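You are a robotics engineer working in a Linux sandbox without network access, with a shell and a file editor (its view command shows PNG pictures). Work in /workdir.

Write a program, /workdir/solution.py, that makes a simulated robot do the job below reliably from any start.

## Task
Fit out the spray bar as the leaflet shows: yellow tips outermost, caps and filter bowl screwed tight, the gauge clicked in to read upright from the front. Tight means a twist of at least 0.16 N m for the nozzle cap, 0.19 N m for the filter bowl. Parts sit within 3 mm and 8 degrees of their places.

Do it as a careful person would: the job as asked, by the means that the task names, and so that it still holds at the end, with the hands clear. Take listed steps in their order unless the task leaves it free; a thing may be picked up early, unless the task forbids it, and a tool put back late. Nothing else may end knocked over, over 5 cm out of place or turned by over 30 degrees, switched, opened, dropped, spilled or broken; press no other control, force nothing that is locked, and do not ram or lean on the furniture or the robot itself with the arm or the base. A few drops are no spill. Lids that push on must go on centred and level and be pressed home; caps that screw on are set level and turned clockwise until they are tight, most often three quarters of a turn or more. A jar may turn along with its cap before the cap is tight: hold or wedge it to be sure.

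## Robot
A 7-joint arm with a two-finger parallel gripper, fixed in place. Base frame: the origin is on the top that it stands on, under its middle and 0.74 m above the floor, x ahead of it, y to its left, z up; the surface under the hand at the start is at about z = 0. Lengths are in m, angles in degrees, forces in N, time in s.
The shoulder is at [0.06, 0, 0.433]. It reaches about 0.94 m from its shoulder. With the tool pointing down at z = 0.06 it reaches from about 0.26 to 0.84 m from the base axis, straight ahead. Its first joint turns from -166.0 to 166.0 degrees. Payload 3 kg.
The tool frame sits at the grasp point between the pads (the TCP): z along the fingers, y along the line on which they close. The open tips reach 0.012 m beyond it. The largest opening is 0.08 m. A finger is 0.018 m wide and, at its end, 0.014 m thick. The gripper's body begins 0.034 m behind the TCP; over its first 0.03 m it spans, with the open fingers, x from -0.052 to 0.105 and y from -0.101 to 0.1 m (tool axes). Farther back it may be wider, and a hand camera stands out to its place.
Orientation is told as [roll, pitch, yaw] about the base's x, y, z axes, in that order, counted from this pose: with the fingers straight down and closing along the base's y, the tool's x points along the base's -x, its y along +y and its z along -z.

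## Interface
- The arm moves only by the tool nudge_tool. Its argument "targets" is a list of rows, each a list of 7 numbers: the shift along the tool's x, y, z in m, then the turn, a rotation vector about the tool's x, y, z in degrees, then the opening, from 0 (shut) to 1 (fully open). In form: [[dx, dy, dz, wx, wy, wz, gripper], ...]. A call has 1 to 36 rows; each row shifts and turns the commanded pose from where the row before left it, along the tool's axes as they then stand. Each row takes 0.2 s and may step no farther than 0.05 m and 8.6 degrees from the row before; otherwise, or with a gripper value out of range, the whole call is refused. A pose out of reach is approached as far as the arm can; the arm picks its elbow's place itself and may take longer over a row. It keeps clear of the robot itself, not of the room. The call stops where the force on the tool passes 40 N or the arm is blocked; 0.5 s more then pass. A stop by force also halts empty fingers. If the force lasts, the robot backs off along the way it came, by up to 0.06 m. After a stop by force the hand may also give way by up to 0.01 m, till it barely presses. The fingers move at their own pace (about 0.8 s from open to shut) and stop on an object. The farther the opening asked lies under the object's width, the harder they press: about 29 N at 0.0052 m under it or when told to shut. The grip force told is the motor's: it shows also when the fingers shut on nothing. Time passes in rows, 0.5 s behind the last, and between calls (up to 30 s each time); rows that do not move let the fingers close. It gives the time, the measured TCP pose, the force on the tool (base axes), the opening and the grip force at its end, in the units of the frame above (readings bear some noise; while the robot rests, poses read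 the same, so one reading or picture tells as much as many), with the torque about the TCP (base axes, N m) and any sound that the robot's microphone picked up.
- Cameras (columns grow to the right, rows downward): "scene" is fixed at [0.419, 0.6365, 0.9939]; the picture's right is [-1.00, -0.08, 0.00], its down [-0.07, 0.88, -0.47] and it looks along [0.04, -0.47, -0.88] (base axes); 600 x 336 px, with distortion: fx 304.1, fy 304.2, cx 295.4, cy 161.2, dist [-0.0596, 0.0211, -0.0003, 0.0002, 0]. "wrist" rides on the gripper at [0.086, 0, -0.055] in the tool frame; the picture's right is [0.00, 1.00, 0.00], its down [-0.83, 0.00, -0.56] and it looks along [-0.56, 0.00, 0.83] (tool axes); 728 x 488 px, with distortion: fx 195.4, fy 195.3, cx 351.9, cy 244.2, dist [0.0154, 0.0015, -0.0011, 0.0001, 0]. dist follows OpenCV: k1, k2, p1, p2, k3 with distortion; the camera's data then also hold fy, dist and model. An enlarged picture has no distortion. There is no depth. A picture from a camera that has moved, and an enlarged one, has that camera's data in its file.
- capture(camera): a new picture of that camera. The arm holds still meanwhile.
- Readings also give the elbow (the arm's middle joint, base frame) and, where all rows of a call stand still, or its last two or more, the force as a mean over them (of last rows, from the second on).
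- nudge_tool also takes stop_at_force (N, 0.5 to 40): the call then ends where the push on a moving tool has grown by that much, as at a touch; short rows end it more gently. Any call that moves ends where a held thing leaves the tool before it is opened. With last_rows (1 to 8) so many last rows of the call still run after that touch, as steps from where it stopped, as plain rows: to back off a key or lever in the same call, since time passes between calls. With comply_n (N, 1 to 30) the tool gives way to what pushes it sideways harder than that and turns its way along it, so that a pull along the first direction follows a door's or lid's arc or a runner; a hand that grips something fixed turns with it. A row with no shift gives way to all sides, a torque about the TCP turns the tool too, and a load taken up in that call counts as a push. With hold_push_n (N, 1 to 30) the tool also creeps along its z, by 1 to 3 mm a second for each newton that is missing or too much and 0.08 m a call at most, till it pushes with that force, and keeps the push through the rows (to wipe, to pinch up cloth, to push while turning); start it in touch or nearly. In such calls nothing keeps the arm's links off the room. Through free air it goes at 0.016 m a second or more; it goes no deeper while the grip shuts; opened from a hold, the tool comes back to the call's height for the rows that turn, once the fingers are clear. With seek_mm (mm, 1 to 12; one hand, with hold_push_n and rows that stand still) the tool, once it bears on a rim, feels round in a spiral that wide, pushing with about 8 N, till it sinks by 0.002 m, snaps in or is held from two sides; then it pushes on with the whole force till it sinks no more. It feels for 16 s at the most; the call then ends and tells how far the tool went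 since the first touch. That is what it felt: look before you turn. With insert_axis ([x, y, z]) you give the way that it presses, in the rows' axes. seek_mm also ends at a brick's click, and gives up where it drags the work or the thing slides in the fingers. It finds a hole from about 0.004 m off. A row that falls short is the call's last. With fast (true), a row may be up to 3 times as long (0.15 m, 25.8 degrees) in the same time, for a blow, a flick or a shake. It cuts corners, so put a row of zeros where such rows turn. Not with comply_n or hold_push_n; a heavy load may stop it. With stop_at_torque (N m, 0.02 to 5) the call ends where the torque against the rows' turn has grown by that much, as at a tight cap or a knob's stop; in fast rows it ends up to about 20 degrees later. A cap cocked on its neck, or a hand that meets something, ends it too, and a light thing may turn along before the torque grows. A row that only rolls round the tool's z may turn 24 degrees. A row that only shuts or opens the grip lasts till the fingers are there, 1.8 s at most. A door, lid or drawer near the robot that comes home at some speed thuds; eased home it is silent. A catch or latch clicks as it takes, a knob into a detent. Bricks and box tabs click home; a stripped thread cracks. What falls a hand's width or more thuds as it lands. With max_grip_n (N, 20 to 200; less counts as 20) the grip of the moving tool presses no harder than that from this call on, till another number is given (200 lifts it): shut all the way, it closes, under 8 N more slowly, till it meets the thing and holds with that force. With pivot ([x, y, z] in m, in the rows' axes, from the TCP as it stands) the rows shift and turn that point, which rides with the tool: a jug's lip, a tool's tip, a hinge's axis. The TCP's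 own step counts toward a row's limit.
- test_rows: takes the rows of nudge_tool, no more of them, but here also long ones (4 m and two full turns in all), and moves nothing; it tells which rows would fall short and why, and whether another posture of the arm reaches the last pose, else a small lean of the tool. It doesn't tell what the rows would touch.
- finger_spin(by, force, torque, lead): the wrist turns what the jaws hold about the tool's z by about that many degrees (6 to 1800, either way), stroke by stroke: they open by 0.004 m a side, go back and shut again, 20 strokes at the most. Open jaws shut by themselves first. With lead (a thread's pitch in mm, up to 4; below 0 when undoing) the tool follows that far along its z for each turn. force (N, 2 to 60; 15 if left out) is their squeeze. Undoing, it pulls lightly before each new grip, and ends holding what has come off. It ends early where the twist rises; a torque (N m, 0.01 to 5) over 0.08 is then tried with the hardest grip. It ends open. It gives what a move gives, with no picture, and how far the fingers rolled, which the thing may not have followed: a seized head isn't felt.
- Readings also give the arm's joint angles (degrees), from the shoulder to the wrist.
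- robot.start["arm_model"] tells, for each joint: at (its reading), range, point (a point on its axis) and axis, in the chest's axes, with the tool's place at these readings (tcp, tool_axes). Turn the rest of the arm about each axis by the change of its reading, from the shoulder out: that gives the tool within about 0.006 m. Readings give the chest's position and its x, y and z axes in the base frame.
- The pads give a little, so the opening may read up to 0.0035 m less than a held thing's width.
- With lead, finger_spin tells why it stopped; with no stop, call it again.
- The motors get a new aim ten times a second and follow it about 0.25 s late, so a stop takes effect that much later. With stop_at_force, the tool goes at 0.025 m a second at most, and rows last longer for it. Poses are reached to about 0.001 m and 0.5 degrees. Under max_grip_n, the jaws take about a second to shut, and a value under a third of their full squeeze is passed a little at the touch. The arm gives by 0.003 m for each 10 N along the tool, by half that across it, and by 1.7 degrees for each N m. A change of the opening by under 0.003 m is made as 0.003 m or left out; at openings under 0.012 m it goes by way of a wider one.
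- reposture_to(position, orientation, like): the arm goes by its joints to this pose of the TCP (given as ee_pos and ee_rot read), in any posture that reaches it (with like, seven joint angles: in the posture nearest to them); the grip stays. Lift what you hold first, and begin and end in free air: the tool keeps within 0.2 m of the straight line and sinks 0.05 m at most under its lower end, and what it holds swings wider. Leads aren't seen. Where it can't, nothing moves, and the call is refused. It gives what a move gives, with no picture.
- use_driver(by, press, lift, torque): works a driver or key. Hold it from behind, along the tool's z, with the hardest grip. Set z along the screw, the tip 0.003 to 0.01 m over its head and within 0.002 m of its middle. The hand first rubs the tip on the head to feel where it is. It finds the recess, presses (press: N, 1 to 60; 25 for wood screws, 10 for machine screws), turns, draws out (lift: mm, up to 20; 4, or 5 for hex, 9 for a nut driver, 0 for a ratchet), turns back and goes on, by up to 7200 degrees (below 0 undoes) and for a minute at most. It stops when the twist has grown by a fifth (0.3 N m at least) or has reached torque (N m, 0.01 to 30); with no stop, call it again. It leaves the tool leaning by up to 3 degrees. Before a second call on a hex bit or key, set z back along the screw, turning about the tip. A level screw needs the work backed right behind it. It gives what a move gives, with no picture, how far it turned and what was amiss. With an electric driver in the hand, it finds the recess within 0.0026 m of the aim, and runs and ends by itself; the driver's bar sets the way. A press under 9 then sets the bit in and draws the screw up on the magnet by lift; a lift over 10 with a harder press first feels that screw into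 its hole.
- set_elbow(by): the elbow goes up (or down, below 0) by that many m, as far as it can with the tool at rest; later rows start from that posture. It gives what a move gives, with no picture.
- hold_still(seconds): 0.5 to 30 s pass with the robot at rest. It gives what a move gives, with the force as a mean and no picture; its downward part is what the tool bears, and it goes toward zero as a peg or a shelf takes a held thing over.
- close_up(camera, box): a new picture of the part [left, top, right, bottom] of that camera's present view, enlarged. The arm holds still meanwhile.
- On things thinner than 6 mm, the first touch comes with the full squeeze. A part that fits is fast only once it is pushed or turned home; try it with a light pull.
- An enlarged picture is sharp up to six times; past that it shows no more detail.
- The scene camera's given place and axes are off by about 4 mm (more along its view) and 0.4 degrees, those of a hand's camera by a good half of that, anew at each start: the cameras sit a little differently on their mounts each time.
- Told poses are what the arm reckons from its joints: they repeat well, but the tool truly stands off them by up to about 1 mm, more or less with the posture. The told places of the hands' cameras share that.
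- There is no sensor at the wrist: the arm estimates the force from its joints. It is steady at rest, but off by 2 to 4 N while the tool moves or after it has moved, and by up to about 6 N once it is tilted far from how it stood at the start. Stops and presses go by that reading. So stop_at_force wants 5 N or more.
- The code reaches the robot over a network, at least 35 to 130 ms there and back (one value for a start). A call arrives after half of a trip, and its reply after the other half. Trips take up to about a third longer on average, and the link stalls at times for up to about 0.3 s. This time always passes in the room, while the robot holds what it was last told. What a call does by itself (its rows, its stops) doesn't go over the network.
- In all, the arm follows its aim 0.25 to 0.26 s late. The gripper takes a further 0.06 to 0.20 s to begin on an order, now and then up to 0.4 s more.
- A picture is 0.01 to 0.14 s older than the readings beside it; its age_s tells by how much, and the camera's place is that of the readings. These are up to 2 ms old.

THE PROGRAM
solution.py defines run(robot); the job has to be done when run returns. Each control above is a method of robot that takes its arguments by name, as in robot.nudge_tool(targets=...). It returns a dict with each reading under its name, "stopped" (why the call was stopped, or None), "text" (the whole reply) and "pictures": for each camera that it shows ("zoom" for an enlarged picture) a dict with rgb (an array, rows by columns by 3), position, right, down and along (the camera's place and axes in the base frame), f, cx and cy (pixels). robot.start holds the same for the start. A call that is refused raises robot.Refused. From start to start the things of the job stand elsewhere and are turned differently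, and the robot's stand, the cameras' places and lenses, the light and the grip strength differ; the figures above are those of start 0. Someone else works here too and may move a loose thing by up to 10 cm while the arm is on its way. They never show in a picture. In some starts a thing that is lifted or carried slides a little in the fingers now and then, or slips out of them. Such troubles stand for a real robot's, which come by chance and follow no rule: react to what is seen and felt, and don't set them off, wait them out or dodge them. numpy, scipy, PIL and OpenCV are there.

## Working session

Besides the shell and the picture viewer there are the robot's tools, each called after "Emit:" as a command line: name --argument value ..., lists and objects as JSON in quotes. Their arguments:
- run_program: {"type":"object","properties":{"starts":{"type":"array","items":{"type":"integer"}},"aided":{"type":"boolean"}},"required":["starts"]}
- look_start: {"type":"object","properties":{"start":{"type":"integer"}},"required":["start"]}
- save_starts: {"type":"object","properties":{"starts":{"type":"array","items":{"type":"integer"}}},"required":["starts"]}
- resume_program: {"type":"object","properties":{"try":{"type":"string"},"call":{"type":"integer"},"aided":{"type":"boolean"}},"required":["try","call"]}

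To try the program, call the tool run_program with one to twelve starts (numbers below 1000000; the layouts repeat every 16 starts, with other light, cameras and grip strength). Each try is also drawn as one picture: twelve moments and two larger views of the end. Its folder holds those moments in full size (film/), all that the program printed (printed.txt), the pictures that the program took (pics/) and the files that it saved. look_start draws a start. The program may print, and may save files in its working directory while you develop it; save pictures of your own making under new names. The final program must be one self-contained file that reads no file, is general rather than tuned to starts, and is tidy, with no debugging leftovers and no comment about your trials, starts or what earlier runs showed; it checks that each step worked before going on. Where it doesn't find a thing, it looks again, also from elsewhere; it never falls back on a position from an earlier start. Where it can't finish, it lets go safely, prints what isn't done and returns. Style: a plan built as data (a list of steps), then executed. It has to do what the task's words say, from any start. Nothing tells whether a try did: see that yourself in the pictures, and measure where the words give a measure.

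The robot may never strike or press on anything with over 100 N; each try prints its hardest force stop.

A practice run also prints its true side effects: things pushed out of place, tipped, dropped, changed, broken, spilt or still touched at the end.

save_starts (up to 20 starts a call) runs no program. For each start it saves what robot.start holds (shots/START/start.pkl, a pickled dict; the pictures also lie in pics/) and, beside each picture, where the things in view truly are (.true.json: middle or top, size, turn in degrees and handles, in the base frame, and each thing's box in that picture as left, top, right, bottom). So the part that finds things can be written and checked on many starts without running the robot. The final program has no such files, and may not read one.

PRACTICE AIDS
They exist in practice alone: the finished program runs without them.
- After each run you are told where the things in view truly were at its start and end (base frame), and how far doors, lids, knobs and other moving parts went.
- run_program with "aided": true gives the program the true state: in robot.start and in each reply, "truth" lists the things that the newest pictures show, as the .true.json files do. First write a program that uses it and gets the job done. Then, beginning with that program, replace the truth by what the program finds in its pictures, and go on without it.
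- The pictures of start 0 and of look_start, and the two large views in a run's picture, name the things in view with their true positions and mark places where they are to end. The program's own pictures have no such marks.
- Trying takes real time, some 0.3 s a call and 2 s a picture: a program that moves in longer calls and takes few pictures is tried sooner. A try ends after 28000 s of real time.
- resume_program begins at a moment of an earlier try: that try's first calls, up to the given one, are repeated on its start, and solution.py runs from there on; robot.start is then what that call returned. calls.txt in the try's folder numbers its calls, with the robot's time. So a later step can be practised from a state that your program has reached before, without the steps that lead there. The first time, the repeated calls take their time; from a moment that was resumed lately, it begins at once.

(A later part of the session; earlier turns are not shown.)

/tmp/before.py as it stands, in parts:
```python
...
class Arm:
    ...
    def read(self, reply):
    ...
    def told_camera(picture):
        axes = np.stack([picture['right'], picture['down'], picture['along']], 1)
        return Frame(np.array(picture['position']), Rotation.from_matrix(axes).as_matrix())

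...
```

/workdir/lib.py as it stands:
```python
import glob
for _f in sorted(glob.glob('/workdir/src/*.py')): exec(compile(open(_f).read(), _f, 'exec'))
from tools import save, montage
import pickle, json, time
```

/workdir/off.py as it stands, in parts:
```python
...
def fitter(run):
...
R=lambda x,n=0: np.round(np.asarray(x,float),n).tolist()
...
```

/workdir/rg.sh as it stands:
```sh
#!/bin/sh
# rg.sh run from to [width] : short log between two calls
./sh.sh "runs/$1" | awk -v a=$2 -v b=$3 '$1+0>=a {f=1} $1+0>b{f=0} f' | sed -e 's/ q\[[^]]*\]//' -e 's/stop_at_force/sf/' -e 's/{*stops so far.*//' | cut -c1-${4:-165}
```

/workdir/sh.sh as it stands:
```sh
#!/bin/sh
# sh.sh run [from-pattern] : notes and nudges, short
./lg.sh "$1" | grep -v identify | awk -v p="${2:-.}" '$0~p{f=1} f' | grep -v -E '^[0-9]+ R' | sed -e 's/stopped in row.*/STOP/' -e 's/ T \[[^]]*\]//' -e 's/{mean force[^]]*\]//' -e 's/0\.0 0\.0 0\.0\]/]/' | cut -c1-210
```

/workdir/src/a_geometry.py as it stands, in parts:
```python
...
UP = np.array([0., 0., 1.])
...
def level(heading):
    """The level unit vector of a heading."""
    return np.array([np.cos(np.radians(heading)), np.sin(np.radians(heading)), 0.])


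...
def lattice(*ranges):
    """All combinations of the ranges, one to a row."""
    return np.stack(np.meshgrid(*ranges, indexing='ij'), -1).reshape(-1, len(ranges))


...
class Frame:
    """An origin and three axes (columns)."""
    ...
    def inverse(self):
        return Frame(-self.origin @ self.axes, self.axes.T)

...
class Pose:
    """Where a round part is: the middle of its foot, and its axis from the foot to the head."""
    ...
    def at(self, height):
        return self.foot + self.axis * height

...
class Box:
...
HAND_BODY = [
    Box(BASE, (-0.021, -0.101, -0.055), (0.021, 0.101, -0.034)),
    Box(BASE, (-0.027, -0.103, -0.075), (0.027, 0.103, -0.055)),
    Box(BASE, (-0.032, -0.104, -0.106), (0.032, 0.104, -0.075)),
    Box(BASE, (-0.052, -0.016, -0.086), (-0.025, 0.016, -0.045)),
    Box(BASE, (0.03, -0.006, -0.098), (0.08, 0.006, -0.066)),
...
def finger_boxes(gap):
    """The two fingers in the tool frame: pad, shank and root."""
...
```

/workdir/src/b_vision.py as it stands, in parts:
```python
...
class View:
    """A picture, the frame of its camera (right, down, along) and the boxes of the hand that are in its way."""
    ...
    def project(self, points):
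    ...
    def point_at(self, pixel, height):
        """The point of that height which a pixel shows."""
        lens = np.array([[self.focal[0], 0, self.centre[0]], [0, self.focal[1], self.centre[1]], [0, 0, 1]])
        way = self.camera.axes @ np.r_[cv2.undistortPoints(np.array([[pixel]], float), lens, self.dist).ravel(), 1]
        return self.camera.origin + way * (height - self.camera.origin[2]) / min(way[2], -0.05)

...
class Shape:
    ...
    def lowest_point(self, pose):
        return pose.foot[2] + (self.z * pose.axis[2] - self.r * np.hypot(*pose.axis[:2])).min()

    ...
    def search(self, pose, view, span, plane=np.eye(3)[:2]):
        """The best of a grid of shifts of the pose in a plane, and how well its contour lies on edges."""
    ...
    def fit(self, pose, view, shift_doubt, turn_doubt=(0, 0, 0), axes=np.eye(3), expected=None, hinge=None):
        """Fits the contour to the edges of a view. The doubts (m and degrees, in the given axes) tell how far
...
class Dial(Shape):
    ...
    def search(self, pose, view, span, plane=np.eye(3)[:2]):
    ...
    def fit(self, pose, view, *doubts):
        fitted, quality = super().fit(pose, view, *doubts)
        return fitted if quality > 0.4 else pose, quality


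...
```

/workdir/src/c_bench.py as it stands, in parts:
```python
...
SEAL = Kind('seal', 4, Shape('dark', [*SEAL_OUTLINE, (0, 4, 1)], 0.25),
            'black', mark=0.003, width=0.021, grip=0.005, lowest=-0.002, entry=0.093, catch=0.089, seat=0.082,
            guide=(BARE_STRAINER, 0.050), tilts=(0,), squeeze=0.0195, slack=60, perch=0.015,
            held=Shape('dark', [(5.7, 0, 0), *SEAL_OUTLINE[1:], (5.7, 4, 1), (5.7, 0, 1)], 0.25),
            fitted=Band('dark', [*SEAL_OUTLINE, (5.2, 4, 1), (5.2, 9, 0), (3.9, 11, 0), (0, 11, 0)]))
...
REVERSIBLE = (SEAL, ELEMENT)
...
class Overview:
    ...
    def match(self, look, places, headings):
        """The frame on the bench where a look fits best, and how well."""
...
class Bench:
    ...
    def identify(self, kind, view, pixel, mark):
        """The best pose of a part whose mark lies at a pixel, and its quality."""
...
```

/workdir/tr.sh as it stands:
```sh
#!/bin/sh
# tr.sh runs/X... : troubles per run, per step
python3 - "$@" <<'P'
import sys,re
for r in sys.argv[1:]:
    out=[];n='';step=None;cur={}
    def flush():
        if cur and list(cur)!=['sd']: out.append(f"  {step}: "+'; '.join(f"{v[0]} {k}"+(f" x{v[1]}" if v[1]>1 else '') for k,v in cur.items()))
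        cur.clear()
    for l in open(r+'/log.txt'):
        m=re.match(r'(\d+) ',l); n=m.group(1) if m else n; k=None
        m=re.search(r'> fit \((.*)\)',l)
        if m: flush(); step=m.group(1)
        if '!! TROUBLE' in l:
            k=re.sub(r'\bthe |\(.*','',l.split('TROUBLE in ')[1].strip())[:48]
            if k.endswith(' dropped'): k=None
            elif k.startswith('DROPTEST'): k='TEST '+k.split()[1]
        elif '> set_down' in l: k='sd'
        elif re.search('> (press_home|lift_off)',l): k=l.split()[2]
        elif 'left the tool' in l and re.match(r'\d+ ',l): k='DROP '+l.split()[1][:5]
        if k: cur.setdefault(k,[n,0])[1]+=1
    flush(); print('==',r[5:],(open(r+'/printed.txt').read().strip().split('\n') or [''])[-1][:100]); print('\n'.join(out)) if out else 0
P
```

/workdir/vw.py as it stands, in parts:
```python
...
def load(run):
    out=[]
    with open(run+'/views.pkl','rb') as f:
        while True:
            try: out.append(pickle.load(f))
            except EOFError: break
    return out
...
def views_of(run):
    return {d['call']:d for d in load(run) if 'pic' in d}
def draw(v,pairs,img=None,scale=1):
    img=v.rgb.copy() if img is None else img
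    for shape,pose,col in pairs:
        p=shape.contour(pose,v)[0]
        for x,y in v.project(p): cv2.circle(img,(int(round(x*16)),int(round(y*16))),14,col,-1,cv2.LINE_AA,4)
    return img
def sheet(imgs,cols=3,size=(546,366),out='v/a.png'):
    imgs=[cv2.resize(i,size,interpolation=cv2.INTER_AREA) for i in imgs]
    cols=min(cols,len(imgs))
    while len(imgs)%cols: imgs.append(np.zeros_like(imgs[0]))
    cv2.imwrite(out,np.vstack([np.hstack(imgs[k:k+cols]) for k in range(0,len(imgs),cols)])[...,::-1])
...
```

```bash
cd /workdir; ./tr.sh runs/052_*; ./rg.sh 052_start218 435 480 250
```

```text
== 052_start214 
== 052_start218 
  yellow tip port 4: 574 press_home; 579 put yellow tip is not in its place
  filter bowl neck: 790 sd x2; 805 take filter bowl is no longer where it was
  gauge coupler: 897 take gauge is no longer where it was
435 n {1 [0.0 0.0 0.0 ] g 32.0} -> 597.5 [0.3815 -0.3011 0.1193] [0.2 -9.3 -39.7] F [0.1 -0.4 -0.9] gap 0.0325 0.1   } 
  # notice 0 1 1 2 3 1 1 1
  # locate SdarkP[839.3 -286.0 14.6]->(P[836.2 -286.2 14.6] 1) TRUE seal d[0.8 2.2 0.4] tilt 0 yaw 180.0
442 n {1 [-2.6 0.7 -1.4 ] g 32.0} -> 607.2 [0.8346 -0.2861 0.0847] [-0.3 29.9 169.8] F [-0.8 -1.8 1.7] gap 0.0325 0.2    
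443 n {5 [-23.7 0.0 41.0 ] g 32.0 sf: 10} -> 609.7 [0.8347 -0.2854 0.038] [-0.3 29.9 169.8] F [-0.7 -2.5 1.7] gap 0.0325 0.0    
444 n {3 [-5.0 0.0 8.7 ] g 32.0 sf: 10} -> 610.9 [0.8346 -0.2856 0.0275] [-0.3 29.9 169.8] F [0.0 -1.1 1.9] gap 0.0325 0.0    
  # locate SdarkP[836.2 -286.2 14.6]->(P[836.6 -286.4 15.2] 1) TRUE seal d[0.4 2.4 -0.2] tilt 0 yaw 180.0
447 n {1 [0.0 0.0 0.0 ] g 19.5} -> 613.1 [0.8346 -0.2857 0.0279] [0.2 29.8 170.1] F [-0.8 -1.2 1.8] gap 0.0205 4.3   } 
448 n {3 [5.0 0.0 -8.7 ] g 19.5 sf: 18} -> 614.2 [0.8348 -0.2857 0.0377] [0.3 29.8 170.1] F [0.0 -2.2 1.0] gap 0.0203 3.9    
449 n {1 [0.0 0.0 0.0 ] g 19.5} -> 615.0 [0.8348 -0.2855 0.0376] [0.3 29.8 170.1] F [0.0 -2.2 1.1] gap 0.0203 3.9   } 
450 n {3 [23.7 0.0 -41.0 ] g 19.5} -> 616.2 [0.8344 -0.2854 0.0843] [0.3 29.8 170.0] F [0.4 -1.7 1.6] gap 0.0203 3.1    
  # measure_load like 1.00 d[-0.0 1.0 -0.1] P[-4.3 -0.0 11.9]ax[0.498 -0.0 -0.867] lean -29.9 tilt 0.3 TRUE seal d[1.1 0.8 0.7] tilt 8 yaw -179.0
  # way_to_socket (port 4) -> Way(at [319.3 -300.9 94.5] h310 l-30 hov[10.0 -11.0 27.0] c0.02) 
  # > put (port 4 Way(at [319.3 -300.9 94.5] h310 l-30 hov[10.0 -11.0 27.0] c0.02))
  # measure_load like 0.99 d[-0.0 -0.0 -0.1] P[-4.3 -0.0 11.9]ax[0.498 0.0 -0.867] lean -29.9 tilt 0.2 TRUE seal d[0.0 0.2 0.6] tilt 8 yaw -39.0
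  # locate SredP[317.9 -299.3 50.0]->(P[318.0 -300.9 50.2] 1) TRUE strainer d[-0.0 -0.1 0.3] tilt 0 yaw -30.0
459 n {3 [5.9 -1.0 17.3 0.0 -0.0 0.0] g 19.5} -> 628.1 [0.3191 -0.3017 0.1094] [0.1 30.1 -49.8] F [0.9 0.5 1.0] gap 0.0203 3.2    
460 n {3 [-4.0 -0.0 6.9 ] g 19.5 sf: 7.0} -> 629.3 [0.3194 -0.3022 0.1011] [0.1 30.1 -49.8] F [0.9 1.0 0.8] gap 0.0203 4.7    
461 n {9 [-5.0 -0.0 8.8 ] g 19.5 sf: 7.0} -> 631.7 [0.3199 -0.3028 0.095] [0.1 30.1 -49.9] F [0.7 0.3 1.0] gap 0.0195 35.2 STOP
462 n {4 [-1.8 -0.0 3.1 0.0 -0.2 0.1] g 19.5 sf: 7.0} -> 633.0 [0.3194 -0.3028 0.0948] [0.1 30.1 -49.9] F [0.9 0.3 1.2] gap 0.0195 35.3 STOP
  # push_down (F[319.4 -302.5 94.5] h310.0 7) -> 0.00032 
463 n {1 [0.0 0.0 0.0 ] g 32.0} -> 634.0 [0.3194 -0.3028 0.0948] [0.1 30.1 -49.9] F [1.1 0.2 0.8] gap 0.0317 0.1   } 
464 n {2 [7.4 0.0 -12.7 ] g 32.0} -> 635.0 [0.319 -0.3028 0.1095] [0.1 30.1 -49.9] F [2.4 0.5 0.6] gap 0.0317 0.1    
465 n {1 [-7.0 0.0 -17.9 ] g 32.0} -> 635.7 [0.3286 -0.3138 0.1218] [0.1 30.1 -49.8] F [1.2 0.6 0.3] gap 0.0317 0.0    
  # locate SdarkP[318.0 -300.9 82.0]->(P[317.8 -300.1 83.9]ax[-0.012 -0.031 0.999] 0.0667) TRUE seal d[0.3 0.3 -5.4] tilt 0 yaw -38.0
  # locate SdarkP[318.0 -300.9 82.0]->(P[316.6 -300.1 83.0]ax[-0.026 -0.008 1.0] 1) TRUE seal d[1.5 0.1 -4.5] tilt 0 yaw -38.0
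  # > fit (blue tip port 2)
  # > search (blue tip)
  # choose (blue tip port 2) -> (blue tipP[173.7 -168.4 -0.5] Way(at [174.3 -168.4 18.3] h0 l-10 hov[0.0 0.0 72.0] c0.87)) 6.2s
  # > take (blue tipP[173.7 -168.4 -0.5] Way(at [174.3 -168.4 18.3] h0 l-10 hov[0.0 0.0 72.0] c0.87))
472 n {1 [0.0 0.0 0.0 ] g 32.0} -> 648.2 [0.3181 -0.3013 0.1283] [-0.1 0.0 -49.9] F [0.6 -0.9 0.7] gap 0.0317 0.1   } 
  # notice 0 0 1 2 3 1 1 1
  # locate SblueP[173.7 -168.4 -0.5]->(P[173.5 -170.6 -0.0] 1) TRUE tip d[-0.5 -0.4 0.0] tilt 0 yaw -176.0
479 n {1 [0.3 -2.2 -0.4 ] g 32.0} -> 657.0 [0.1738 -0.1704 0.0918] [0.0 9.8 0.0] F [0.9 -0.1 -0.3] gap 0.0317 0.1    
480 n {7 [-11.9 0.0 67.4 ] g 32.0 sf: 10} -> 660.4 [0.1739 -0.1708 0.0231] [0.0 9.8 0.1] F [0.9 0.0 -0.1] gap 0.0317 0.0    
```

View /workdir/v/a.png

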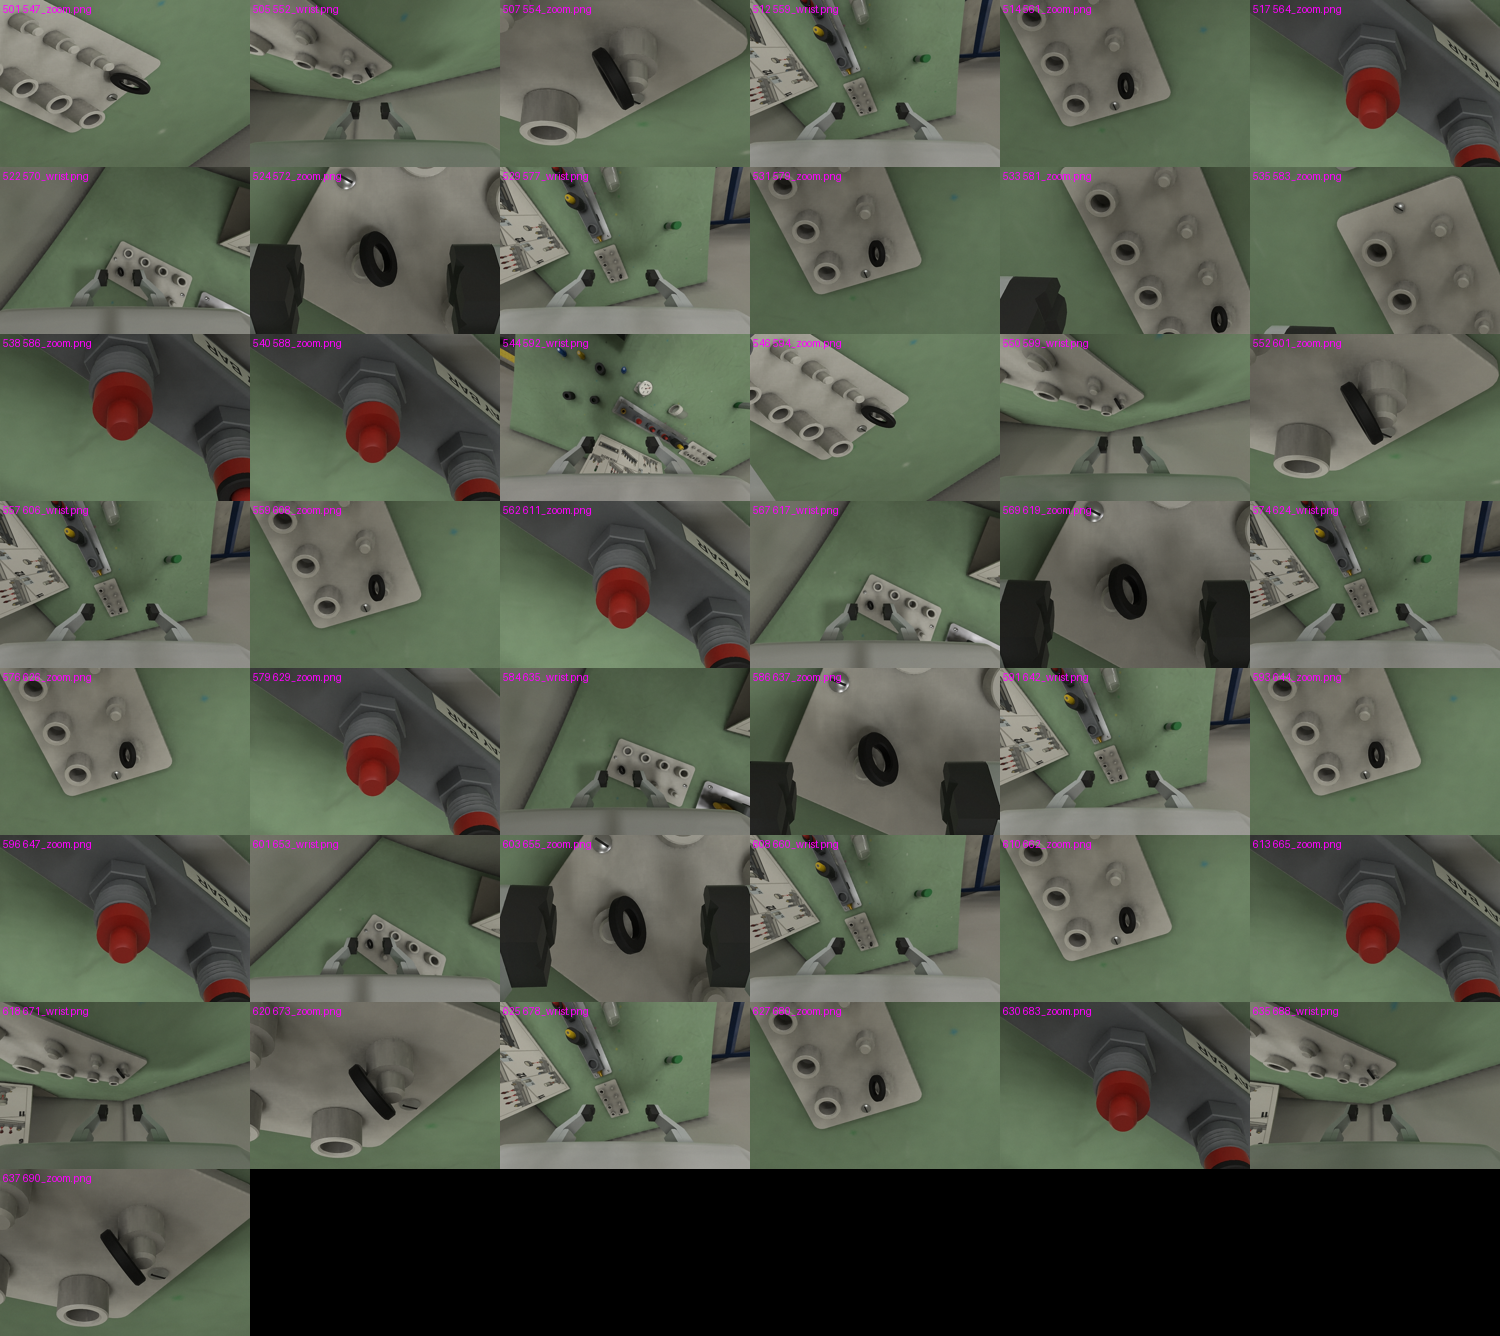

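```bash
cd /workdir; cat > solution.py <<'E'
def run(robot):
    s = robot.start
    print({k: s[k] for k in ('ee_pos', 'ee_rot', 'finger_gap', 'gripper_force', 'ft_force', 'stopped', 'joint angles') if k in s})
E
sed -n 440,478p runs/051_start218/calls.txt | tr '\n' ';'
```

```text
440 605.8 s hold_still;441 605.9 s close_up;442 606.7 s nudge_tool;443 609.2 s nudge_tool;444 610.4 s nudge_tool;445 611.5 s hold_still;446 611.5 s close_up;447 612.6 s nudge_tool;448 613.2 s nudge_tool;449 614.2 s nudge_tool;450 615.2 s nudge_tool;451 616.5 s nudge_tool;452 619.1 s hold_still;453 624.5 s reposture_to;454 625.7 s nudge_tool;455 626.8 s hold_still;456 626.9 s capture;457 630.1 s reposture_to;458 631.2 s hold_still;459 631.3 s close_up;460 638.3 s nudge_tool;461 640.4 s reposture_to;462 643.4 s reposture_to;463 644.5 s hold_still;464 644.6 s capture;465 645.8 s hold_still;466 645.9 s close_up;467 646.8 s nudge_tool;468 649.2 s nudge_tool;469 650.4 s nudge_tool;470 651.5 s hold_still;471 651.5 s close_up;472 652.6 s nudge_tool;473 654.2 s nudge_tool;474 655.0 s nudge_tool;475 656.4 s nudge_tool;476 657.5 s hold_still;477 657.5 s close_up;478 660.5 s hold_still;
```

Emit:
resume_program --try "051_start218" --call 448 --aided true

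```text
start 218: the program ran to its end; ended at 613 s after 0 calls; force stops 0; side effects: sb seal0 is still touched; picture: runs/053_start218/film.png
truly, at the start (base frame, m): nozzle strainer middle [0.743, -0.45, 0.022], turned -61.0 degrees; nozzle seal middle [0.837, -0.284, 0.017], turned 180.0 degrees; yellow spray tip middle [0.111, -0.388, 0.011], turned 151.0 degrees; nozzle strainer middle [0.606, -0.387, 0.022], turned 64.0 degrees; nozzle seal middle [0.792, -0.284, 0.017], turned 180.0 degrees; blue spray tip middle [-0.041, -0.241, 0.011], turned -35.0 degrees; nozzle strainer middle [0.612, -0.194, 0.022], turned -22.0 degrees; nozzle seal middle [0.747, -0.284, 0.017], turned 180.0 degrees; blue spray tip middle [0.173, -0.171, 0.011], turned -176.0 degrees; nozzle strainer middle [0.881, -0.231, 0.022], turned 148.0 degrees; nozzle seal middle [0.702, -0.284, 0.017], turned 180.0 degrees; yellow spray tip middle [0.018, -0.213, 0.011], turned 149.0 degrees; filter element middle [0.674, -0.03, 0.028], turned -37.0 degrees; nozzle cap middle [0.25, -0.423, 0.014], turned -148.0 degrees; nozzle cap middle [0.098, -0.216, 0.014], turned 155.0 degrees; nozzle cap middle [0.125, -0.33, 0.014], turned -25.0 degrees
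truly, at the end (base frame, m): nozzle seal middle [0.838, -0.285, 0.019], turned -177.0 degrees; blue spray tip middle [0.173, -0.171, 0.011], turned -176.0 degrees; filter element middle [0.674, -0.03, 0.028], turned -37.0 degrees; nozzle cap middle [0.098, -0.216, 0.014], turned 155.0 degrees; filter bowl middle [0.467, -0.186, 0.023], turned -2.0 degrees
{'ee_pos': [0.8347, -0.2857, 0.029], 'ee_rot': [0.3, 30.2, 170.2], 'finger_gap': 0.0195, 'gripper_force': 33.7, 'ft_force': [-0.2, -2.8, 1.0], 'stopped': 'stopped in row 1: the held thing left the tool; the commanded pose is now the measured one', 'joint angles': [-26.5, 83.8, 10.0, 53.3, -5.0, 13.9, -193.5]}
```

```bash
cd /workdir
cat > t52.py <<'E'
import glob,re,collections
rows=[]
for f in sorted(glob.glob('runs/04[2-9]*/log.txt')+glob.glob('runs/05*/log.txt')):
    L=open(f).read().split('\n')
    for i,l in enumerate(L):
        if re.match(r'\d+ nudge',l) and 'g 19.5' in l and not any('g 19.5' in x for x in L[max(0,i-1):i]) :
            prev=[x for x in L[max(0,i-8):i] if re.match(r'\d+ nudge',x)]
            if prev and 'g 19.5' in prev[-1]: continue
            seq=[];tilt=None
            for x in L[i:i+9]:
                m=re.search(r'gap ([\d.]+) ([\d.]+)',x)
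                if m and re.match(r'\d+ nudge',x): seq.append((round(float(m.group(1))*1e3,1),float(m.group(2)),'L' if 'left the' in x else ''))
                if 'measure_load' in x and 'TRUE' in x:
                    tilt=re.search(r'TRUE.*tilt (\d+)',x).group(1); break
            pos=re.search(r'-> [\d.]+ (\[.*?\]) (\[.*?\])',l)
            rows.append((f[5:17],l.split()[0],pos.group(1),pos.group(2),seq,tilt))
print(len(rows))
import numpy as np
print('close force pct',np.percentile([r[4][0][1] for r in rows],[0,5,25,50,75,95,100]))
print('tilt',collections.Counter(r[5] for r in rows).most_common())
for r in rows:
    if any(s[2] or s[1]>15 or s[1]<2.5 for s in r[4]) or (r[5] and int(r[5])>6): print(*r)
E
python t52.py | cut -c1-220 | head -60
```

```text
Traceback (most recent call last):
  File "/workdir/t52.py", line 14, in <module>
    tilt=re.search(r'TRUE.*tilt (\d+)',x).group(1); break
         ^^^^^^^^^^^^^^^^^^^^^^^^^^^^^^^^^^^^^^
AttributeError: 'NoneType' object has no attribute 'group'
```

```bash
cd /workdir; sed -i "s/if 'measure_load' in x and 'TRUE' in x:/if 'measure_load' in x and re.search(r'TRUE.*tilt (\\\\d+)',x):/" t52.py; python t52.py | cut -c1-200 | head -50
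```

```text
352
close force pct [ 0.     0.465  3.2    4.15   5.225  7.59  36.3  ]
tilt [(None, 179), ('2', 40), ('3', 31), ('1', 25), ('0', 24), ('4', 20), ('6', 9), ('5', 6), ('8', 6), ('7', 5), ('172', 1), ('12', 1), ('90', 1), ('176', 1), ('13', 1), ('178', 1), ('9', 1)]
042_start100 153 [0.3, 0.1633, 0.1067] [-0.1, 20.2, 30.2] [(20.5, 4.0, ''), (20.5, 4.6, ''), (20.5, 3.8, ''), (20.5, 4.1, ''), (20.5, 3.8, ''), (20.5, 3.4, ''), (32.3, 0.1, ''), (32.3, 0.0, '')] None
042_start100 386 [0.2999, 0.0983, 0.1078] [0.2, 0.0, 29.9] [(20.5, 4.3, ''), (20.5, 4.3, ''), (20.5, 4.2, ''), (20.5, 4.1, ''), (32.3, 0.0, ''), (32.3, 0.0, ''), (32.3, 0.1, '')] None
042_start100 420 [0.3006, 0.0323, 0.1053] [-0.2, 0.7, 10.1] [(20.5, 4.1, ''), (20.5, 3.7, ''), (20.5, 3.1, ''), (20.5, 3.7, ''), (32.3, 0.1, ''), (32.3, 0.1, ''), (32.3, 0.1, '')] None
042_start100 454 [0.2999, -0.0316, 0.1064] [0.2, 0.0, -10.0] [(20.5, 3.6, ''), (20.5, 3.6, ''), (20.5, 3.5, ''), (20.5, 3.2, ''), (32.3, 0.0, ''), (32.3, 0.2, ''), (32.3, 0.0, '')] None
042_start101 154 [0.4679, 0.0454, 0.1045] [-0.2, 0.2, 10.1] [(20.8, 5.2, ''), (20.8, 5.4, ''), (20.8, 5.4, ''), (20.6, 5.0, ''), (31.6, 0.1, ''), (31.6, 0.1, ''), (31.6, 0.1, ''), (31.6, 0.0, '')] Non
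042_start101 357 [0.4227, -0.0013, 0.1045] [-0.1, 0.4, 0.2] [(20.7, 5.7, ''), (20.7, 5.9, ''), (20.7, 5.5, ''), (20.4, 21.4, ''), (20.2, 21.0, ''), (20.2, 20.7, ''), (32.2, 0.0, ''), (32.2, 0.1, '')] 
042_start101 392 [0.3786, -0.0472, 0.1068] [-0.2, 10.3, -10.0] [(20.5, 6.0, ''), (20.5, 5.6, ''), (20.5, 5.3, ''), (20.5, 5.6, ''), (31.5, 0.1, ''), (31.5, 0.1, ''), (31.5, 0.0, '')] None
042_start101 425 [0.3322, -0.0937, 0.1063] [0.2, 10.5, -20.0] [(20.6, 4.8, ''), (20.6, 4.5, ''), (20.1, 20.9, ''), (20.1, 20.8, ''), (32.1, 0.1, ''), (32.1, 0.1, ''), (32.1, 0.0, '')] None
042_start105 165 [0.47, 0.0458, 0.1043] [0.0, 0.0, 9.9] [(20.7, 3.5, ''), (20.7, 3.7, ''), (20.7, 3.4, ''), (20.7, 4.0, ''), (31.8, 0.0, ''), (31.8, 0.0, ''), (31.8, 0.1, ''), (31.8, 0.1, '')] None
042_start105 366 [0.6239, 0.2223, 0.0238] [0.0, 0.0, 10.2] [(20.7, 4.3, ''), (20.7, 4.0, ''), (20.7, 4.3, ''), (20.7, 4.1, '')] 7
042_start105 378 [0.4223, -0.0004, 0.1034] [0.0, 0.1, -0.1] [(20.7, 4.3, ''), (20.7, 4.6, ''), (20.7, 4.2, ''), (20.4, 19.1, ''), (20.4, 19.0, ''), (20.4, 19.0, ''), (32.2, 0.2, ''), (32.2, 0.1, '')] 
042_start105 435 [0.3783, -0.0475, 0.1054] [-0.1, 10.5, -9.9] [(20.7, 5.4, ''), (20.7, 5.8, ''), (20.4, 19.1, ''), (20.4, 20.1, ''), (32.2, 0.1, ''), (32.2, 0.1, ''), (32.2, 0.0, '')] None
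042_start105 468 [0.331, -0.0921, 0.1045] [0.0, 10.2, -19.8] [(20.7, 5.2, ''), (20.7, 5.4, ''), (20.4, 18.0, ''), (20.4, 18.8, ''), (32.2, 0.1, ''), (32.2, 0.0, ''), (32.2, 0.0, '')] None
042_start111 165 [0.2994, 0.3633, 0.1043] [-0.1, 0.4, 59.9] [(20.5, 3.4, ''), (20.5, 3.0, ''), (20.5, 3.1, ''), (20.5, 2.7, ''), (32.3, 0.1, ''), (32.3, 0.1, ''), (32.3, 0.0, '')] None
042_start111 374 [0.3005, 0.2985, 0.1048] [0.1, 0.2, 50.2] [(20.5, 3.1, ''), (20.5, 3.5, ''), (20.5, 3.1, ''), (20.5, 4.1, ''), (31.4, 0.1, ''), (31.4, 0.0, ''), (31.4, 0.1, '')] None
042_start111 407 [0.3011, 0.2342, 0.1059] [0.0, 10.3, 40.0] [(20.8, 4.0, ''), (20.8, 4.2, ''), (20.8, 4.0, ''), (31.7, 0.1, ''), (31.7, 0.0, ''), (31.7, 0.1, '')] None
042_start111 439 [0.3007, 0.1694, 0.1068] [0.1, 10.1, 40.1] [(20.2, 3.1, ''), (20.2, 3.1, ''), (20.2, 3.0, ''), (20.2, 17.6, ''), (20.2, 17.4, ''), (20.2, 16.8, ''), (32.0, 0.1, ''), (32.0, 0.0, '')] 
042_start96/ 151 [0.4687, 0.0448, 0.1041] [-0.1, 0.2, 9.9] [(20.7, 5.0, ''), (20.7, 5.1, ''), (20.7, 5.0, ''), (20.1, 19.5, ''), (20.1, 19.2, ''), (20.1, 19.0, ''), (32.1, 0.0, ''), (32.1, 0.1, '')] N
042_start96/ 356 [0.422, -0.0007, 0.1052] [-0.1, 0.5, 0.1] [(20.7, 5.1, ''), (20.7, 4.6, ''), (20.7, 4.6, ''), (20.7, 5.5, ''), (31.8, 0.1, ''), (31.8, 0.0, ''), (31.8, 0.0, '')] None
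042_start96/ 389 [0.3773, -0.0472, 0.1077] [0.0, 9.9, -9.8] [(20.1, 3.9, ''), (20.1, 3.8, ''), (20.1, 3.4, ''), (20.4, 4.7, ''), (20.4, 4.3, ''), (32.4, 0.0, ''), (32.4, 0.1, ''), (32.4, 0.1, '')] Non
042_start96/ 423 [0.3312, -0.0934, 0.1083] [0.1, 10.0, -19.8] [(20.4, 4.1, ''), (20.4, 4.5, ''), (20.1, 20.4, ''), (20.1, 20.0, ''), (32.1, 0.2, ''), (32.1, 0.0, ''), (32.1, 0.0, '')] None
042_start97/ 182 [0.4631, -0.3006, 0.1067] [0.1, 0.0, -39.7] [(20.5, 4.0, ''), (20.2, 4.0, ''), (20.2, 4.0, ''), (20.2, 4.2, ''), (32.3, 0.2, ''), (32.3, 0.0, ''), (32.3, 0.0, '')] None
042_start97/ 409 [0.3967, -0.2999, 0.1056] [0.0, -0.4, -40.2] [(20.8, 4.8, ''), (20.8, 5.0, ''), (20.2, 19.1, ''), (20.2, 19.5, ''), (32.3, 0.0, ''), (32.3, 0.1, ''), (32.3, 0.1, ''), (32.3, 0.2, '')]
042_start97/ 443 [0.3328, -0.3009, 0.1059] [0.0, -0.1, -49.8] [(20.5, 4.2, ''), (20.5, 4.7, ''), (20.5, 4.5, ''), (20.5, 4.2, ''), (32.3, 0.1, ''), (32.3, 0.0, ''), (32.3, 0.0, '')] None
042_start97/ 476 [0.2667, -0.3003, 0.108] [0.1, -10.1, -60.1] [(20.5, 4.1, ''), (20.5, 3.9, ''), (19.8, 16.7, ''), (19.5, 34.5, ''), (31.4, 0.0, ''), (31.4, 0.0, ''), (31.4, 0.1, '')] None
042_start98/ 171 [0.2995, 0.3617, 0.1038] [0.0, 0.4, 59.9] [(20.5, 4.5, ''), (20.5, 4.1, ''), (20.5, 4.8, ''), (20.5, 4.0, ''), (32.4, 0.1, ''), (32.4, 0.0, ''), (32.4, 0.0, ''), (32.4, 0.0, '')] None
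042_start98/ 362 [0.2845, 0.5978, 0.0243] [0.0, -0.1, 49.9] [(20.5, 2.6, ''), (20.5, 2.3, ''), (20.5, 2.7, ''), (20.5, 2.7, '')] 0
042_start98/ 374 [0.2993, 0.2979, 0.1065] [0.1, -0.2, 50.1] [(20.5, 2.6, ''), (20.5, 2.3, ''), (20.5, 2.6, ''), (20.5, 3.1, ''), (31.6, 0.1, ''), (31.6, 0.0, ''), (31.6, 0.1, '')] None
042_start98/ 407 [0.3, 0.2329, 0.1083] [-0.1, 10.1, 40.2] [(20.5, 3.3, ''), (20.5, 3.3, ''), (20.0, 21.0, ''), (19.4, 34.3, ''), (31.6, 0.1, ''), (31.6, 0.1, ''), (31.6, 0.0, '')] None
042_start98/ 441 [0.2999, 0.1683, 0.1071] [0.0, 10.3, 30.0] [(20.5, 3.0, ''), (20.5, 3.2, ''), (20.0, 20.1, ''), (19.7, 35.4, ''), (19.7, 34.8, ''), (31.6, 0.0, ''), (31.6, 0.0, ''), (31.6, 0.0, '')] 
042_start99/ 161 [0.4622, -0.2995, 0.1063] [0.1, -0.1, -40.0] [(20.4, 6.8, ''), (20.4, 5.7, ''), (20.4, 6.3, ''), (20.4, 6.6, ''), (32.4, 0.1, ''), (32.4, 0.0, ''), (32.4, 0.1, '')] None
042_start99/ 365 [0.3984, -0.3005, 0.1049] [-0.2, 0.6, -39.9] [(20.4, 6.9, ''), (20.4, 6.4, ''), (20.4, 6.1, ''), (20.4, 6.0, ''), (32.4, 0.0, ''), (32.4, 0.0, ''), (32.4, 0.0, '')] None
042_start99/ 398 [0.334, -0.3, 0.1057] [-0.1, 0.6, -49.9] [(20.4, 5.7, ''), (20.4, 5.7, ''), (20.4, 5.5, ''), (20.4, 6.5, ''), (32.4, 0.0, ''), (32.4, 0.1, ''), (32.4, 0.3, '')] None
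042_start99/ 539 [0.2683, -0.3006, 0.106] [0.2, -9.7, -59.9] [(20.5, 3.2, ''), (20.5, 3.6, ''), (20.2, 17.2, ''), (19.8, 29.3, ''), (19.8, 29.5, ''), (31.8, 0.0, ''), (31.8, 0.2, ''), (31.8, 0.2, '')]
043_start102 179 [0.4684, 0.0443, 0.1059] [0.0, 0.1, 9.9] [(20.7, 4.1, ''), (20.7, 4.0, ''), (20.6, 6.6, ''), (20.4, 19.8, ''), (20.4, 19.5, ''), (20.4, 19.7, ''), (32.3, 0.1, ''), (32.3, 0.0, '')] No
043_start102 393 [0.423, -0.0019, 0.1039] [0.0, 0.1, -0.2] [(20.7, 5.1, ''), (20.7, 4.3, ''), (20.2, 20.8, ''), (32.2, 0.0, ''), (32.2, 0.1, ''), (32.2, 0.0, ''), (32.2, 0.0, '')] None
043_start102 418 [0.657, 0.2531, 0.0257] [0.0, 10.1, 10.1] [(20.7, 4.6, ''), (20.7, 4.6, ''), (20.7, 4.2, ''), (20.7, 4.7, '')] 7
043_start102 430 [0.377, -0.0466, 0.1067] [0.0, 9.8, -10.0] [(20.7, 5.3, ''), (20.7, 5.4, ''), (20.8, 5.6, ''), (20.7, 5.1, ''), (31.7, 0.0, ''), (31.7, 0.0, ''), (31.7, 0.0, '')] None
043_start102 463 [0.3318, -0.093, 0.1066] [-0.3, 10.1, -20.0] [(20.7, 4.4, ''), (20.7, 5.4, ''), (20.4, 19.4, ''), (20.2, 19.3, ''), (32.2, 0.1, ''), (32.2, 0.1, ''), (32.2, 0.1, '')] None
043_start103 162 [0.3023, 0.3641, 0.1067] [0.1, 0.1, 60.0] [(20.5, 3.7, ''), (20.5, 3.8, ''), (20.4, 3.6, ''), (20.4, 3.3, ''), (32.4, 0.1, ''), (32.4, 0.2, ''), (32.4, 0.0, '')] None
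043_start103 376 [0.3016, 0.2978, 0.1062] [0.1, -0.2, 49.8] [(20.4, 6.4, ''), (20.4, 6.2, ''), (20.4, 6.0, ''), (20.4, 6.0, ''), (32.4, 0.0, ''), (32.4, 0.1, ''), (32.4, 0.1, '')] None
043_start103 409 [0.3007, 0.2325, 0.1072] [-0.1, 10.1, 40.2] [(20.5, 3.6, ''), (20.5, 3.0, ''), (20.4, 2.7, ''), (20.3, 3.3, ''), (20.2, 17.3, ''), (20.3, 3.9, ''), (32.3, 0.0, ''), (32.3, 0.0, '')] N
043_start103 444 [0.302, 0.1694, 0.1081] [0.1, 9.9, 29.9] [(20.2, 2.6, ''), (20.2, 3.2, ''), (19.6, 30.0, ''), (19.6, 28.8, ''), (31.6, 0.0, ''), (31.6, 0.1, ''), (31.6, 0.0, '')] None
043_start104 171 [0.5383, 0.1855, 0.1045] [-0.2, 0.5, 19.9] [(20.7, 6.4, ''), (20.7, 6.3, ''), (20.4, 17.8, ''), (20.4, 17.4, ''), (20.4, 17.3, ''), (20.2, 17.4, ''), (32.3, 0.0, ''), (32.3, 0.2, '')]
043_start104 391 [0.4924, 0.1393, 0.1061] [-0.1, 0.1, 19.8] [(20.7, 4.2, ''), (20.7, 4.4, ''), (20.7, 3.6, ''), (20.6, 3.1, ''), (20.1, 16.9, ''), (20.1, 17.0, ''), (32.0, 0.1, ''), (32.0, 0.0, '')] N
043_start104 426 [0.446, 0.0941, 0.1077] [0.0, -10.0, 9.9] [(20.6, 4.9, ''), (20.6, 4.9, ''), (20.7, 4.9, ''), (20.7, 4.8, ''), (31.6, 0.1, ''), (31.6, 0.2, ''), (31.6, 0.1, ''), (31.6, 0.0, '')] None
043_start104 460 [0.403, 0.0474, 0.1075] [0.1, 30.2, 10.2] [(20.6, 6.3, ''), (20.6, 6.6, ''), (20.2, 17.6, ''), (20.2, 17.6, ''), (20.2, 17.4, ''), (32.1, 0.1, ''), (32.1, 0.2, ''), (32.1, 0.1, '')] NTraceback (most recent call last):
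  File "/workdir/t52.py", line 22, in <module>
    if any(s[2] or s[1]>15 or s[1]<2.5 for s in r[4]) or (r[5] and int(r[5])>6): print(*r)
                                                                                 ~~~~~^^^^
BrokenPipeError: [Errno 32] Broken pipe
```

```bash
cd /workdir
cat off.py; cat vw.py | head -50; cat runs/051_start218/pics/559_wrist.json 2>/dev/null | head -30; ls runs/051_start218/pics | sed -n 290,300p
```

```text
"""offline planner harness: fitter('runs/X') -> Fitter with the surveyed bench"""
from lib import *
class Stub:
    Refused=Exception
    def __init__(s,start): s.start=start
def fitter(run):
    d=pickle.load(open(run+'/bench.pkl','rb'))
    f=Fitter(Stub(d['start'])); b=Bench.__new__(Bench)
    b.tint=d['tint']; b.bar=Frame(**d['bar']); b.top,b.tray,*b.leaflet=[Box(Frame(**fr),lo,hi) for fr,lo,hi in d['boxes']]
    L=b.leaflet[1].frame; b.leaflet=[Box(L @ Frame(np.zeros(3), turn([-30, 0, 0])), (-0.215, -0.003, 0), (0.215, 0.008, 0.31)),Box(L, (-0.215, 0, 0), (0.215, 0.196, 0.003))]
    K={k.name:k for k in KINDS}
    b.loose=[Thing(K[n],Pose(**p)) for n,p in d['loose']]; b.fitted=[]; b.doubted=[]; b.handled=set()
    b.perches=[(K[n],p) for n,p in d['perches']] if 'perches' in d else [(t.kind,t.pose.foot*(1,1,0)) for t in b.loose if t.kind.perch]
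    for t in b.loose: t.floor=.005*bool(t.kind.perch)
    f.bench=b; f.planner=Planner(f.arm,b); return f
R=lambda x,n=0: np.round(np.asarray(x,float),n).tolist()
def fw(x): return f"h{x.heading%360:.0f} l{np.degrees(np.arctan2(-x.goal.axes[2,0],-x.goal.axes[2,2])):.0f} hov{R(x.hover*1e3)} c{x.cost:.2f} q{R(x.posture)}"
def near(f,x,y): return min(f.bench.loose,key=lambda t:np.linalg.norm(t.pose.foot[:2]-(x,y)))
"""viewer: vw.py rundir call [call ...] -> v/a.png ; list: vw.py rundir"""
import sys, pickle, numpy as np, cv2
from lib import *
def load(run):
    out=[]
    with open(run+'/views.pkl','rb') as f:
        while True:
            try: out.append(pickle.load(f))
            except EOFError: break
    return out
def mkview(d):
    pic=dict(d['pic']); pic['rgb']=cv2.imdecode(pic.pop('jpg'),cv2.IMREAD_COLOR)
    tool=Frame(**d['tool'])
    v=View(pic,Frame(**d['camera']),[Box(tool@b.frame,b.low,b.high) for b in finger_boxes(d['gap'])+HAND_BODY[:1]]); v.tool=tool; v.rgb=pic['rgb']; v.call=d['call']; v.name=d['name']; v.gap=d['gap']
    return v
def views_of(run):
    return {d['call']:d for d in load(run) if 'pic' in d}
def draw(v,pairs,img=None,scale=1):
    img=v.rgb.copy() if img is None else img
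    for shape,pose,col in pairs:
        p=shape.contour(pose,v)[0]
        for x,y in v.project(p): cv2.circle(img,(int(round(x*16)),int(round(y*16))),14,col,-1,cv2.LINE_AA,4)
    return img
def sheet(imgs,cols=3,size=(546,366),out='v/a.png'):
    imgs=[cv2.resize(i,size,interpolation=cv2.INTER_AREA) for i in imgs]
    cols=min(cols,len(imgs))
    while len(imgs)%cols: imgs.append(np.zeros_like(imgs[0]))
    cv2.imwrite(out,np.vstack([np.hstack(imgs[k:k+cols]) for k in range(0,len(imgs),cols)])[...,::-1])
if __name__=='__main__':
    D=load(sys.argv[1]); args=[a for a in sys.argv[2:] if not a.startswith('-')]
    if not args:
        print(' '.join(f"{d['call']}:{d['name'][:9]}" for d in D if 'pic' in d and d['name']!='find_new')); sys.exit()
    imgs=[]
    for c in map(int,args):
        d=min((d for d in D if 'pic' in d),key=lambda d:abs(d['call']-c)); v=mkview(d)
        fits=[f for f in D if f.get('fit')==d['call']]
        img=v.rgb.copy()
        if '-g' in sys.argv: img=(255*(img/255.)**.55).astype(np.uint8)
        if fits and '-n' not in sys.argv:
            f=max(fits,key=lambda f:f['q']); img=draw(v,[(Shape(*f['shape']),Pose(**f['pose']),(255,0,255))],img)
        cv2.putText(img,f"{d['call']} {d['name']}"+(f" q{max(f['q'] for f in fits):.2f}" if fits else ''),(5,22),0,.75,(255,255,255),2)
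        imgs.append(img)
    sheet(imgs,*((2,(728,488)) if len(imgs)<=4 and '-s' not in sys.argv else (3,(485,325))))
{"position": [0.6144, -0.2061, 0.2941], "right": [0.3446, 0.9388, -0.0001], "down": [0.8867, -0.3254, 0.3284], "along": [0.3083, -0.1133, -0.9446], "f": 195.4, "cx": 351.9, "cy": 244.2, "fy": 195.3, "dist": [0.0154, 0.0015, -0.0011, 0.0001, 0], "model": "radial", "age_s": 0.031}570_wrist.png
572_zoom.json
572_zoom.png
577_wrist.json
577_wrist.png
579_zoom.json
579_zoom.png
581_zoom.json
581_zoom.png
583_zoom.json
583_zoom.png
```

```bash
cd /workdir; cat lib.py; cat > t53.py <<'E'
from off import *
from vw import *
import json,time
from PIL import Image
f=fitter('runs/052_start218'); arm=f.arm; b=f.bench
d=next(iter(views_of('runs/052_start218').values()))
D=views_of('runs/052_start218'); d=D[sorted(D)[40]]
mount=Frame(**d['tool']).inverse()@Frame(**d['camera'])
def pv(n,gap=.08):
    import glob
    p=glob.glob(f'runs/051_start218/pics/{n}_*.png')[0]; pic=json.load(open(p[:-3]+'json')); pic['rgb']=np.array(Image.open(p).convert('RGB'))
    tool=arm.told_camera(pic)@arm.told_mount.inverse()
    v=View(pic,tool@mount,[Box(tool@x.frame,x.low,x.high) for x in finger_boxes(gap)+HAND_BODY[:1]]); v.tool=tool; v.rgb=pic['rgb']; return v
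true=np.array([.833,-.290,.018])
def wide(kind,shape,view,pixel,mark,support):
    found=[]
    for tilt,h in lattice([-60,-40,-20,20,40,60][3*(kind in REVERSIBLE):],range(0,360,20)):
        axis=level(h)*np.cos(np.radians(tilt))+UP*np.sin(np.radians(tilt))
        pose=Pose(np.zeros(3),axis); pose=Pose(UP*(support-shape.lowest_point(pose)),axis)
        pose=Pose(pose.foot+view.point_at(pixel,pose.at(mark)[2])-pose.at(mark),axis)
        found.append(shape.search(pose,view,.014))
    out=[shape.fit(p,view,(.004,.004,.004),(12,12,12)) for p,_ in sorted(found,key=lambda x:-x[1])[:6]]
    return sorted(out,key=lambda x:-x[1])
if __name__=='__main__':
  imgs=[]
  for n,g in ((547,.08),(554,.032),(561,.08),(572,.032),(579,.08),(619,.032)):
    v=pv(n,g); px=v.project(true); b.handled={SEAL}
    p,q=b.identify(SEAL,v,px,.003); print(n,'cam',R(v.camera.origin*1e3),'std',R(p.at(.002)*1e3),R(p.axis,2),round(q,2))
    for shape in (SEAL.shape,SEAL.held):
        t=time.time(); o=wide(SEAL,shape,v,px,.003,.005)
        print('   ',' | '.join(f"{R(p.at(.002)*1e3)}{R(p.axis,2)} {q:.2f}" for p,q in o[:4]),round(time.time()-t,1))
    imgs.append(draw(v,[(SEAL.held,o[0][0],(255,0,255))]))
  sheet(imgs)
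E
python t53.py
```

```text
import glob
for _f in sorted(glob.glob('/workdir/src/*.py')): exec(compile(open(_f).read(), _f, 'exec'))
from tools import save, montage
import pickle, json, time
547 cam [186.0, -263.0, 315.0] std [821.0, -293.0, 25.0] [0.66, -0.75, -0.07] 0.85
    [843.0, -294.0, 15.0][-0.54, -0.7, 0.47] 0.96 | [844.0, -294.0, 14.0][-0.54, -0.69, 0.47] 0.96 | [841.0, -294.0, 16.0][-0.54, -0.7, 0.47] 0.96 | [840.0, -294.0, 16.0][-0.54, -0.69, 0.47] 0.96 0.6
    [843.0, -294.0, 15.0][-0.58, -0.65, 0.48] 0.93 | [844.0, -294.0, 15.0][-0.58, -0.65, 0.48] 0.93 | [840.0, -294.0, 16.0][-0.58, -0.66, 0.48] 0.93 | [840.0, -294.0, 16.0][-0.58, -0.66, 0.48] 0.92 0.9
554 cam [769.0, -209.0, 86.0] std [826.0, -277.0, 25.0] [-0.7, -0.71, 0.03] 0.12
    [834.0, -291.0, 18.0][-0.45, -0.81, 0.38] 0.91 | [835.0, -291.0, 17.0][-0.46, -0.69, 0.56] 0.39 | [837.0, -294.0, 16.0][-0.62, -0.66, 0.42] 0.37 | [841.0, -298.0, 13.0][-0.57, -0.58, 0.57] 0.28 0.7
    [834.0, -291.0, 18.0][-0.45, -0.81, 0.38] 0.91 | [835.0, -291.0, 17.0][-0.46, -0.69, 0.56] 0.39 | [837.0, -294.0, 16.0][-0.62, -0.66, 0.42] 0.37 | [849.0, -293.0, 15.0][0.68, 0.19, 0.71] 0.22 0.8
561 cam [615.0, -205.0, 295.0] std [828.0, -288.0, 25.0] [0.09, -0.95, -0.3] 0.92
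    [835.0, -291.0, 15.0][-0.09, 0.94, 0.33] 1.00 | [835.0, -291.0, 15.0][-0.55, -0.69, 0.48] 1.00 | [836.0, -292.0, 14.0][-0.55, -0.69, 0.48] 1.00 | [836.0, -292.0, 14.0][-0.55, -0.69, 0.48] 1.00 0.7
    [833.0, -291.0, 17.0][-0.56, -0.66, 0.5] 1.00 | [834.0, -291.0, 16.0][-0.56, -0.66, 0.5] 1.00 | [833.0, -291.0, 17.0][-0.56, -0.66, 0.5] 1.00 | [834.0, -291.0, 17.0][-0.56, -0.66, 0.5] 1.00 0.9
572 cam [845.0, -314.0, 183.0] std [836.0, -289.0, 17.0] [-0.0, -0.0, 1.0] 0.24
    [833.0, -291.0, 18.0][0.63, 0.54, 0.57] 1.00 | [832.0, -291.0, 18.0][-0.55, -0.69, 0.48] 1.00 | [832.0, -291.0, 18.0][-0.55, -0.68, 0.48] 1.00 | [833.0, -291.0, 18.0][0.63, 0.54, 0.57] 1.00 0.7
    [832.0, -291.0, 20.0][-0.54, -0.68, 0.49] 0.97 | [832.0, -291.0, 20.0][-0.54, -0.68, 0.49] 0.96 | [833.0, -291.0, 18.0][0.63, 0.54, 0.56] 0.92 | [833.0, -291.0, 18.0][0.63, 0.54, 0.56] 0.92 0.9
579 cam [614.0, -207.0, 296.0] std [828.0, -288.0, 25.0] [-0.09, 0.95, 0.31] 0.92
    [835.0, -291.0, 15.0][-0.1, 0.93, 0.34] 1.00 | [835.0, -291.0, 15.0][-0.55, -0.69, 0.48] 1.00 | [836.0, -292.0, 14.0][-0.55, -0.69, 0.48] 1.00 | [835.0, -291.0, 15.0][-0.55, -0.69, 0.48] 1.00 0.6
    [833.0, -291.0, 17.0][-0.56, -0.66, 0.5] 1.00 | [834.0, -291.0, 16.0][-0.56, -0.66, 0.5] 1.00 | [834.0, -291.0, 17.0][-0.56, -0.66, 0.5] 1.00 | [833.0, -291.0, 17.0][-0.56, -0.66, 0.5] 1.00 0.8
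619 cam [845.0, -317.0, 182.0] std [831.0, -294.0, 17.0] [-0.0, -0.0, 1.0] 0.24
    [832.0, -291.0, 18.0][0.63, 0.52, 0.58] 1.00 | [832.0, -291.0, 18.0][-0.55, -0.68, 0.48] 1.00 | [832.0, -291.0, 18.0][-0.55, -0.68, 0.48] 1.00 | [832.0, -291.0, 18.0][-0.55, -0.68, 0.48] 1.00 0.6
    [832.0, -291.0, 20.0][-0.54, -0.68, 0.5] 0.96 | [832.0, -291.0, 20.0][-0.54, -0.68, 0.5] 0.96 | [832.0, -291.0, 20.0][-0.54, -0.68, 0.49] 0.94 | [832.0, -291.0, 18.0][0.63, 0.52, 0.58] 0.92 0.9
```

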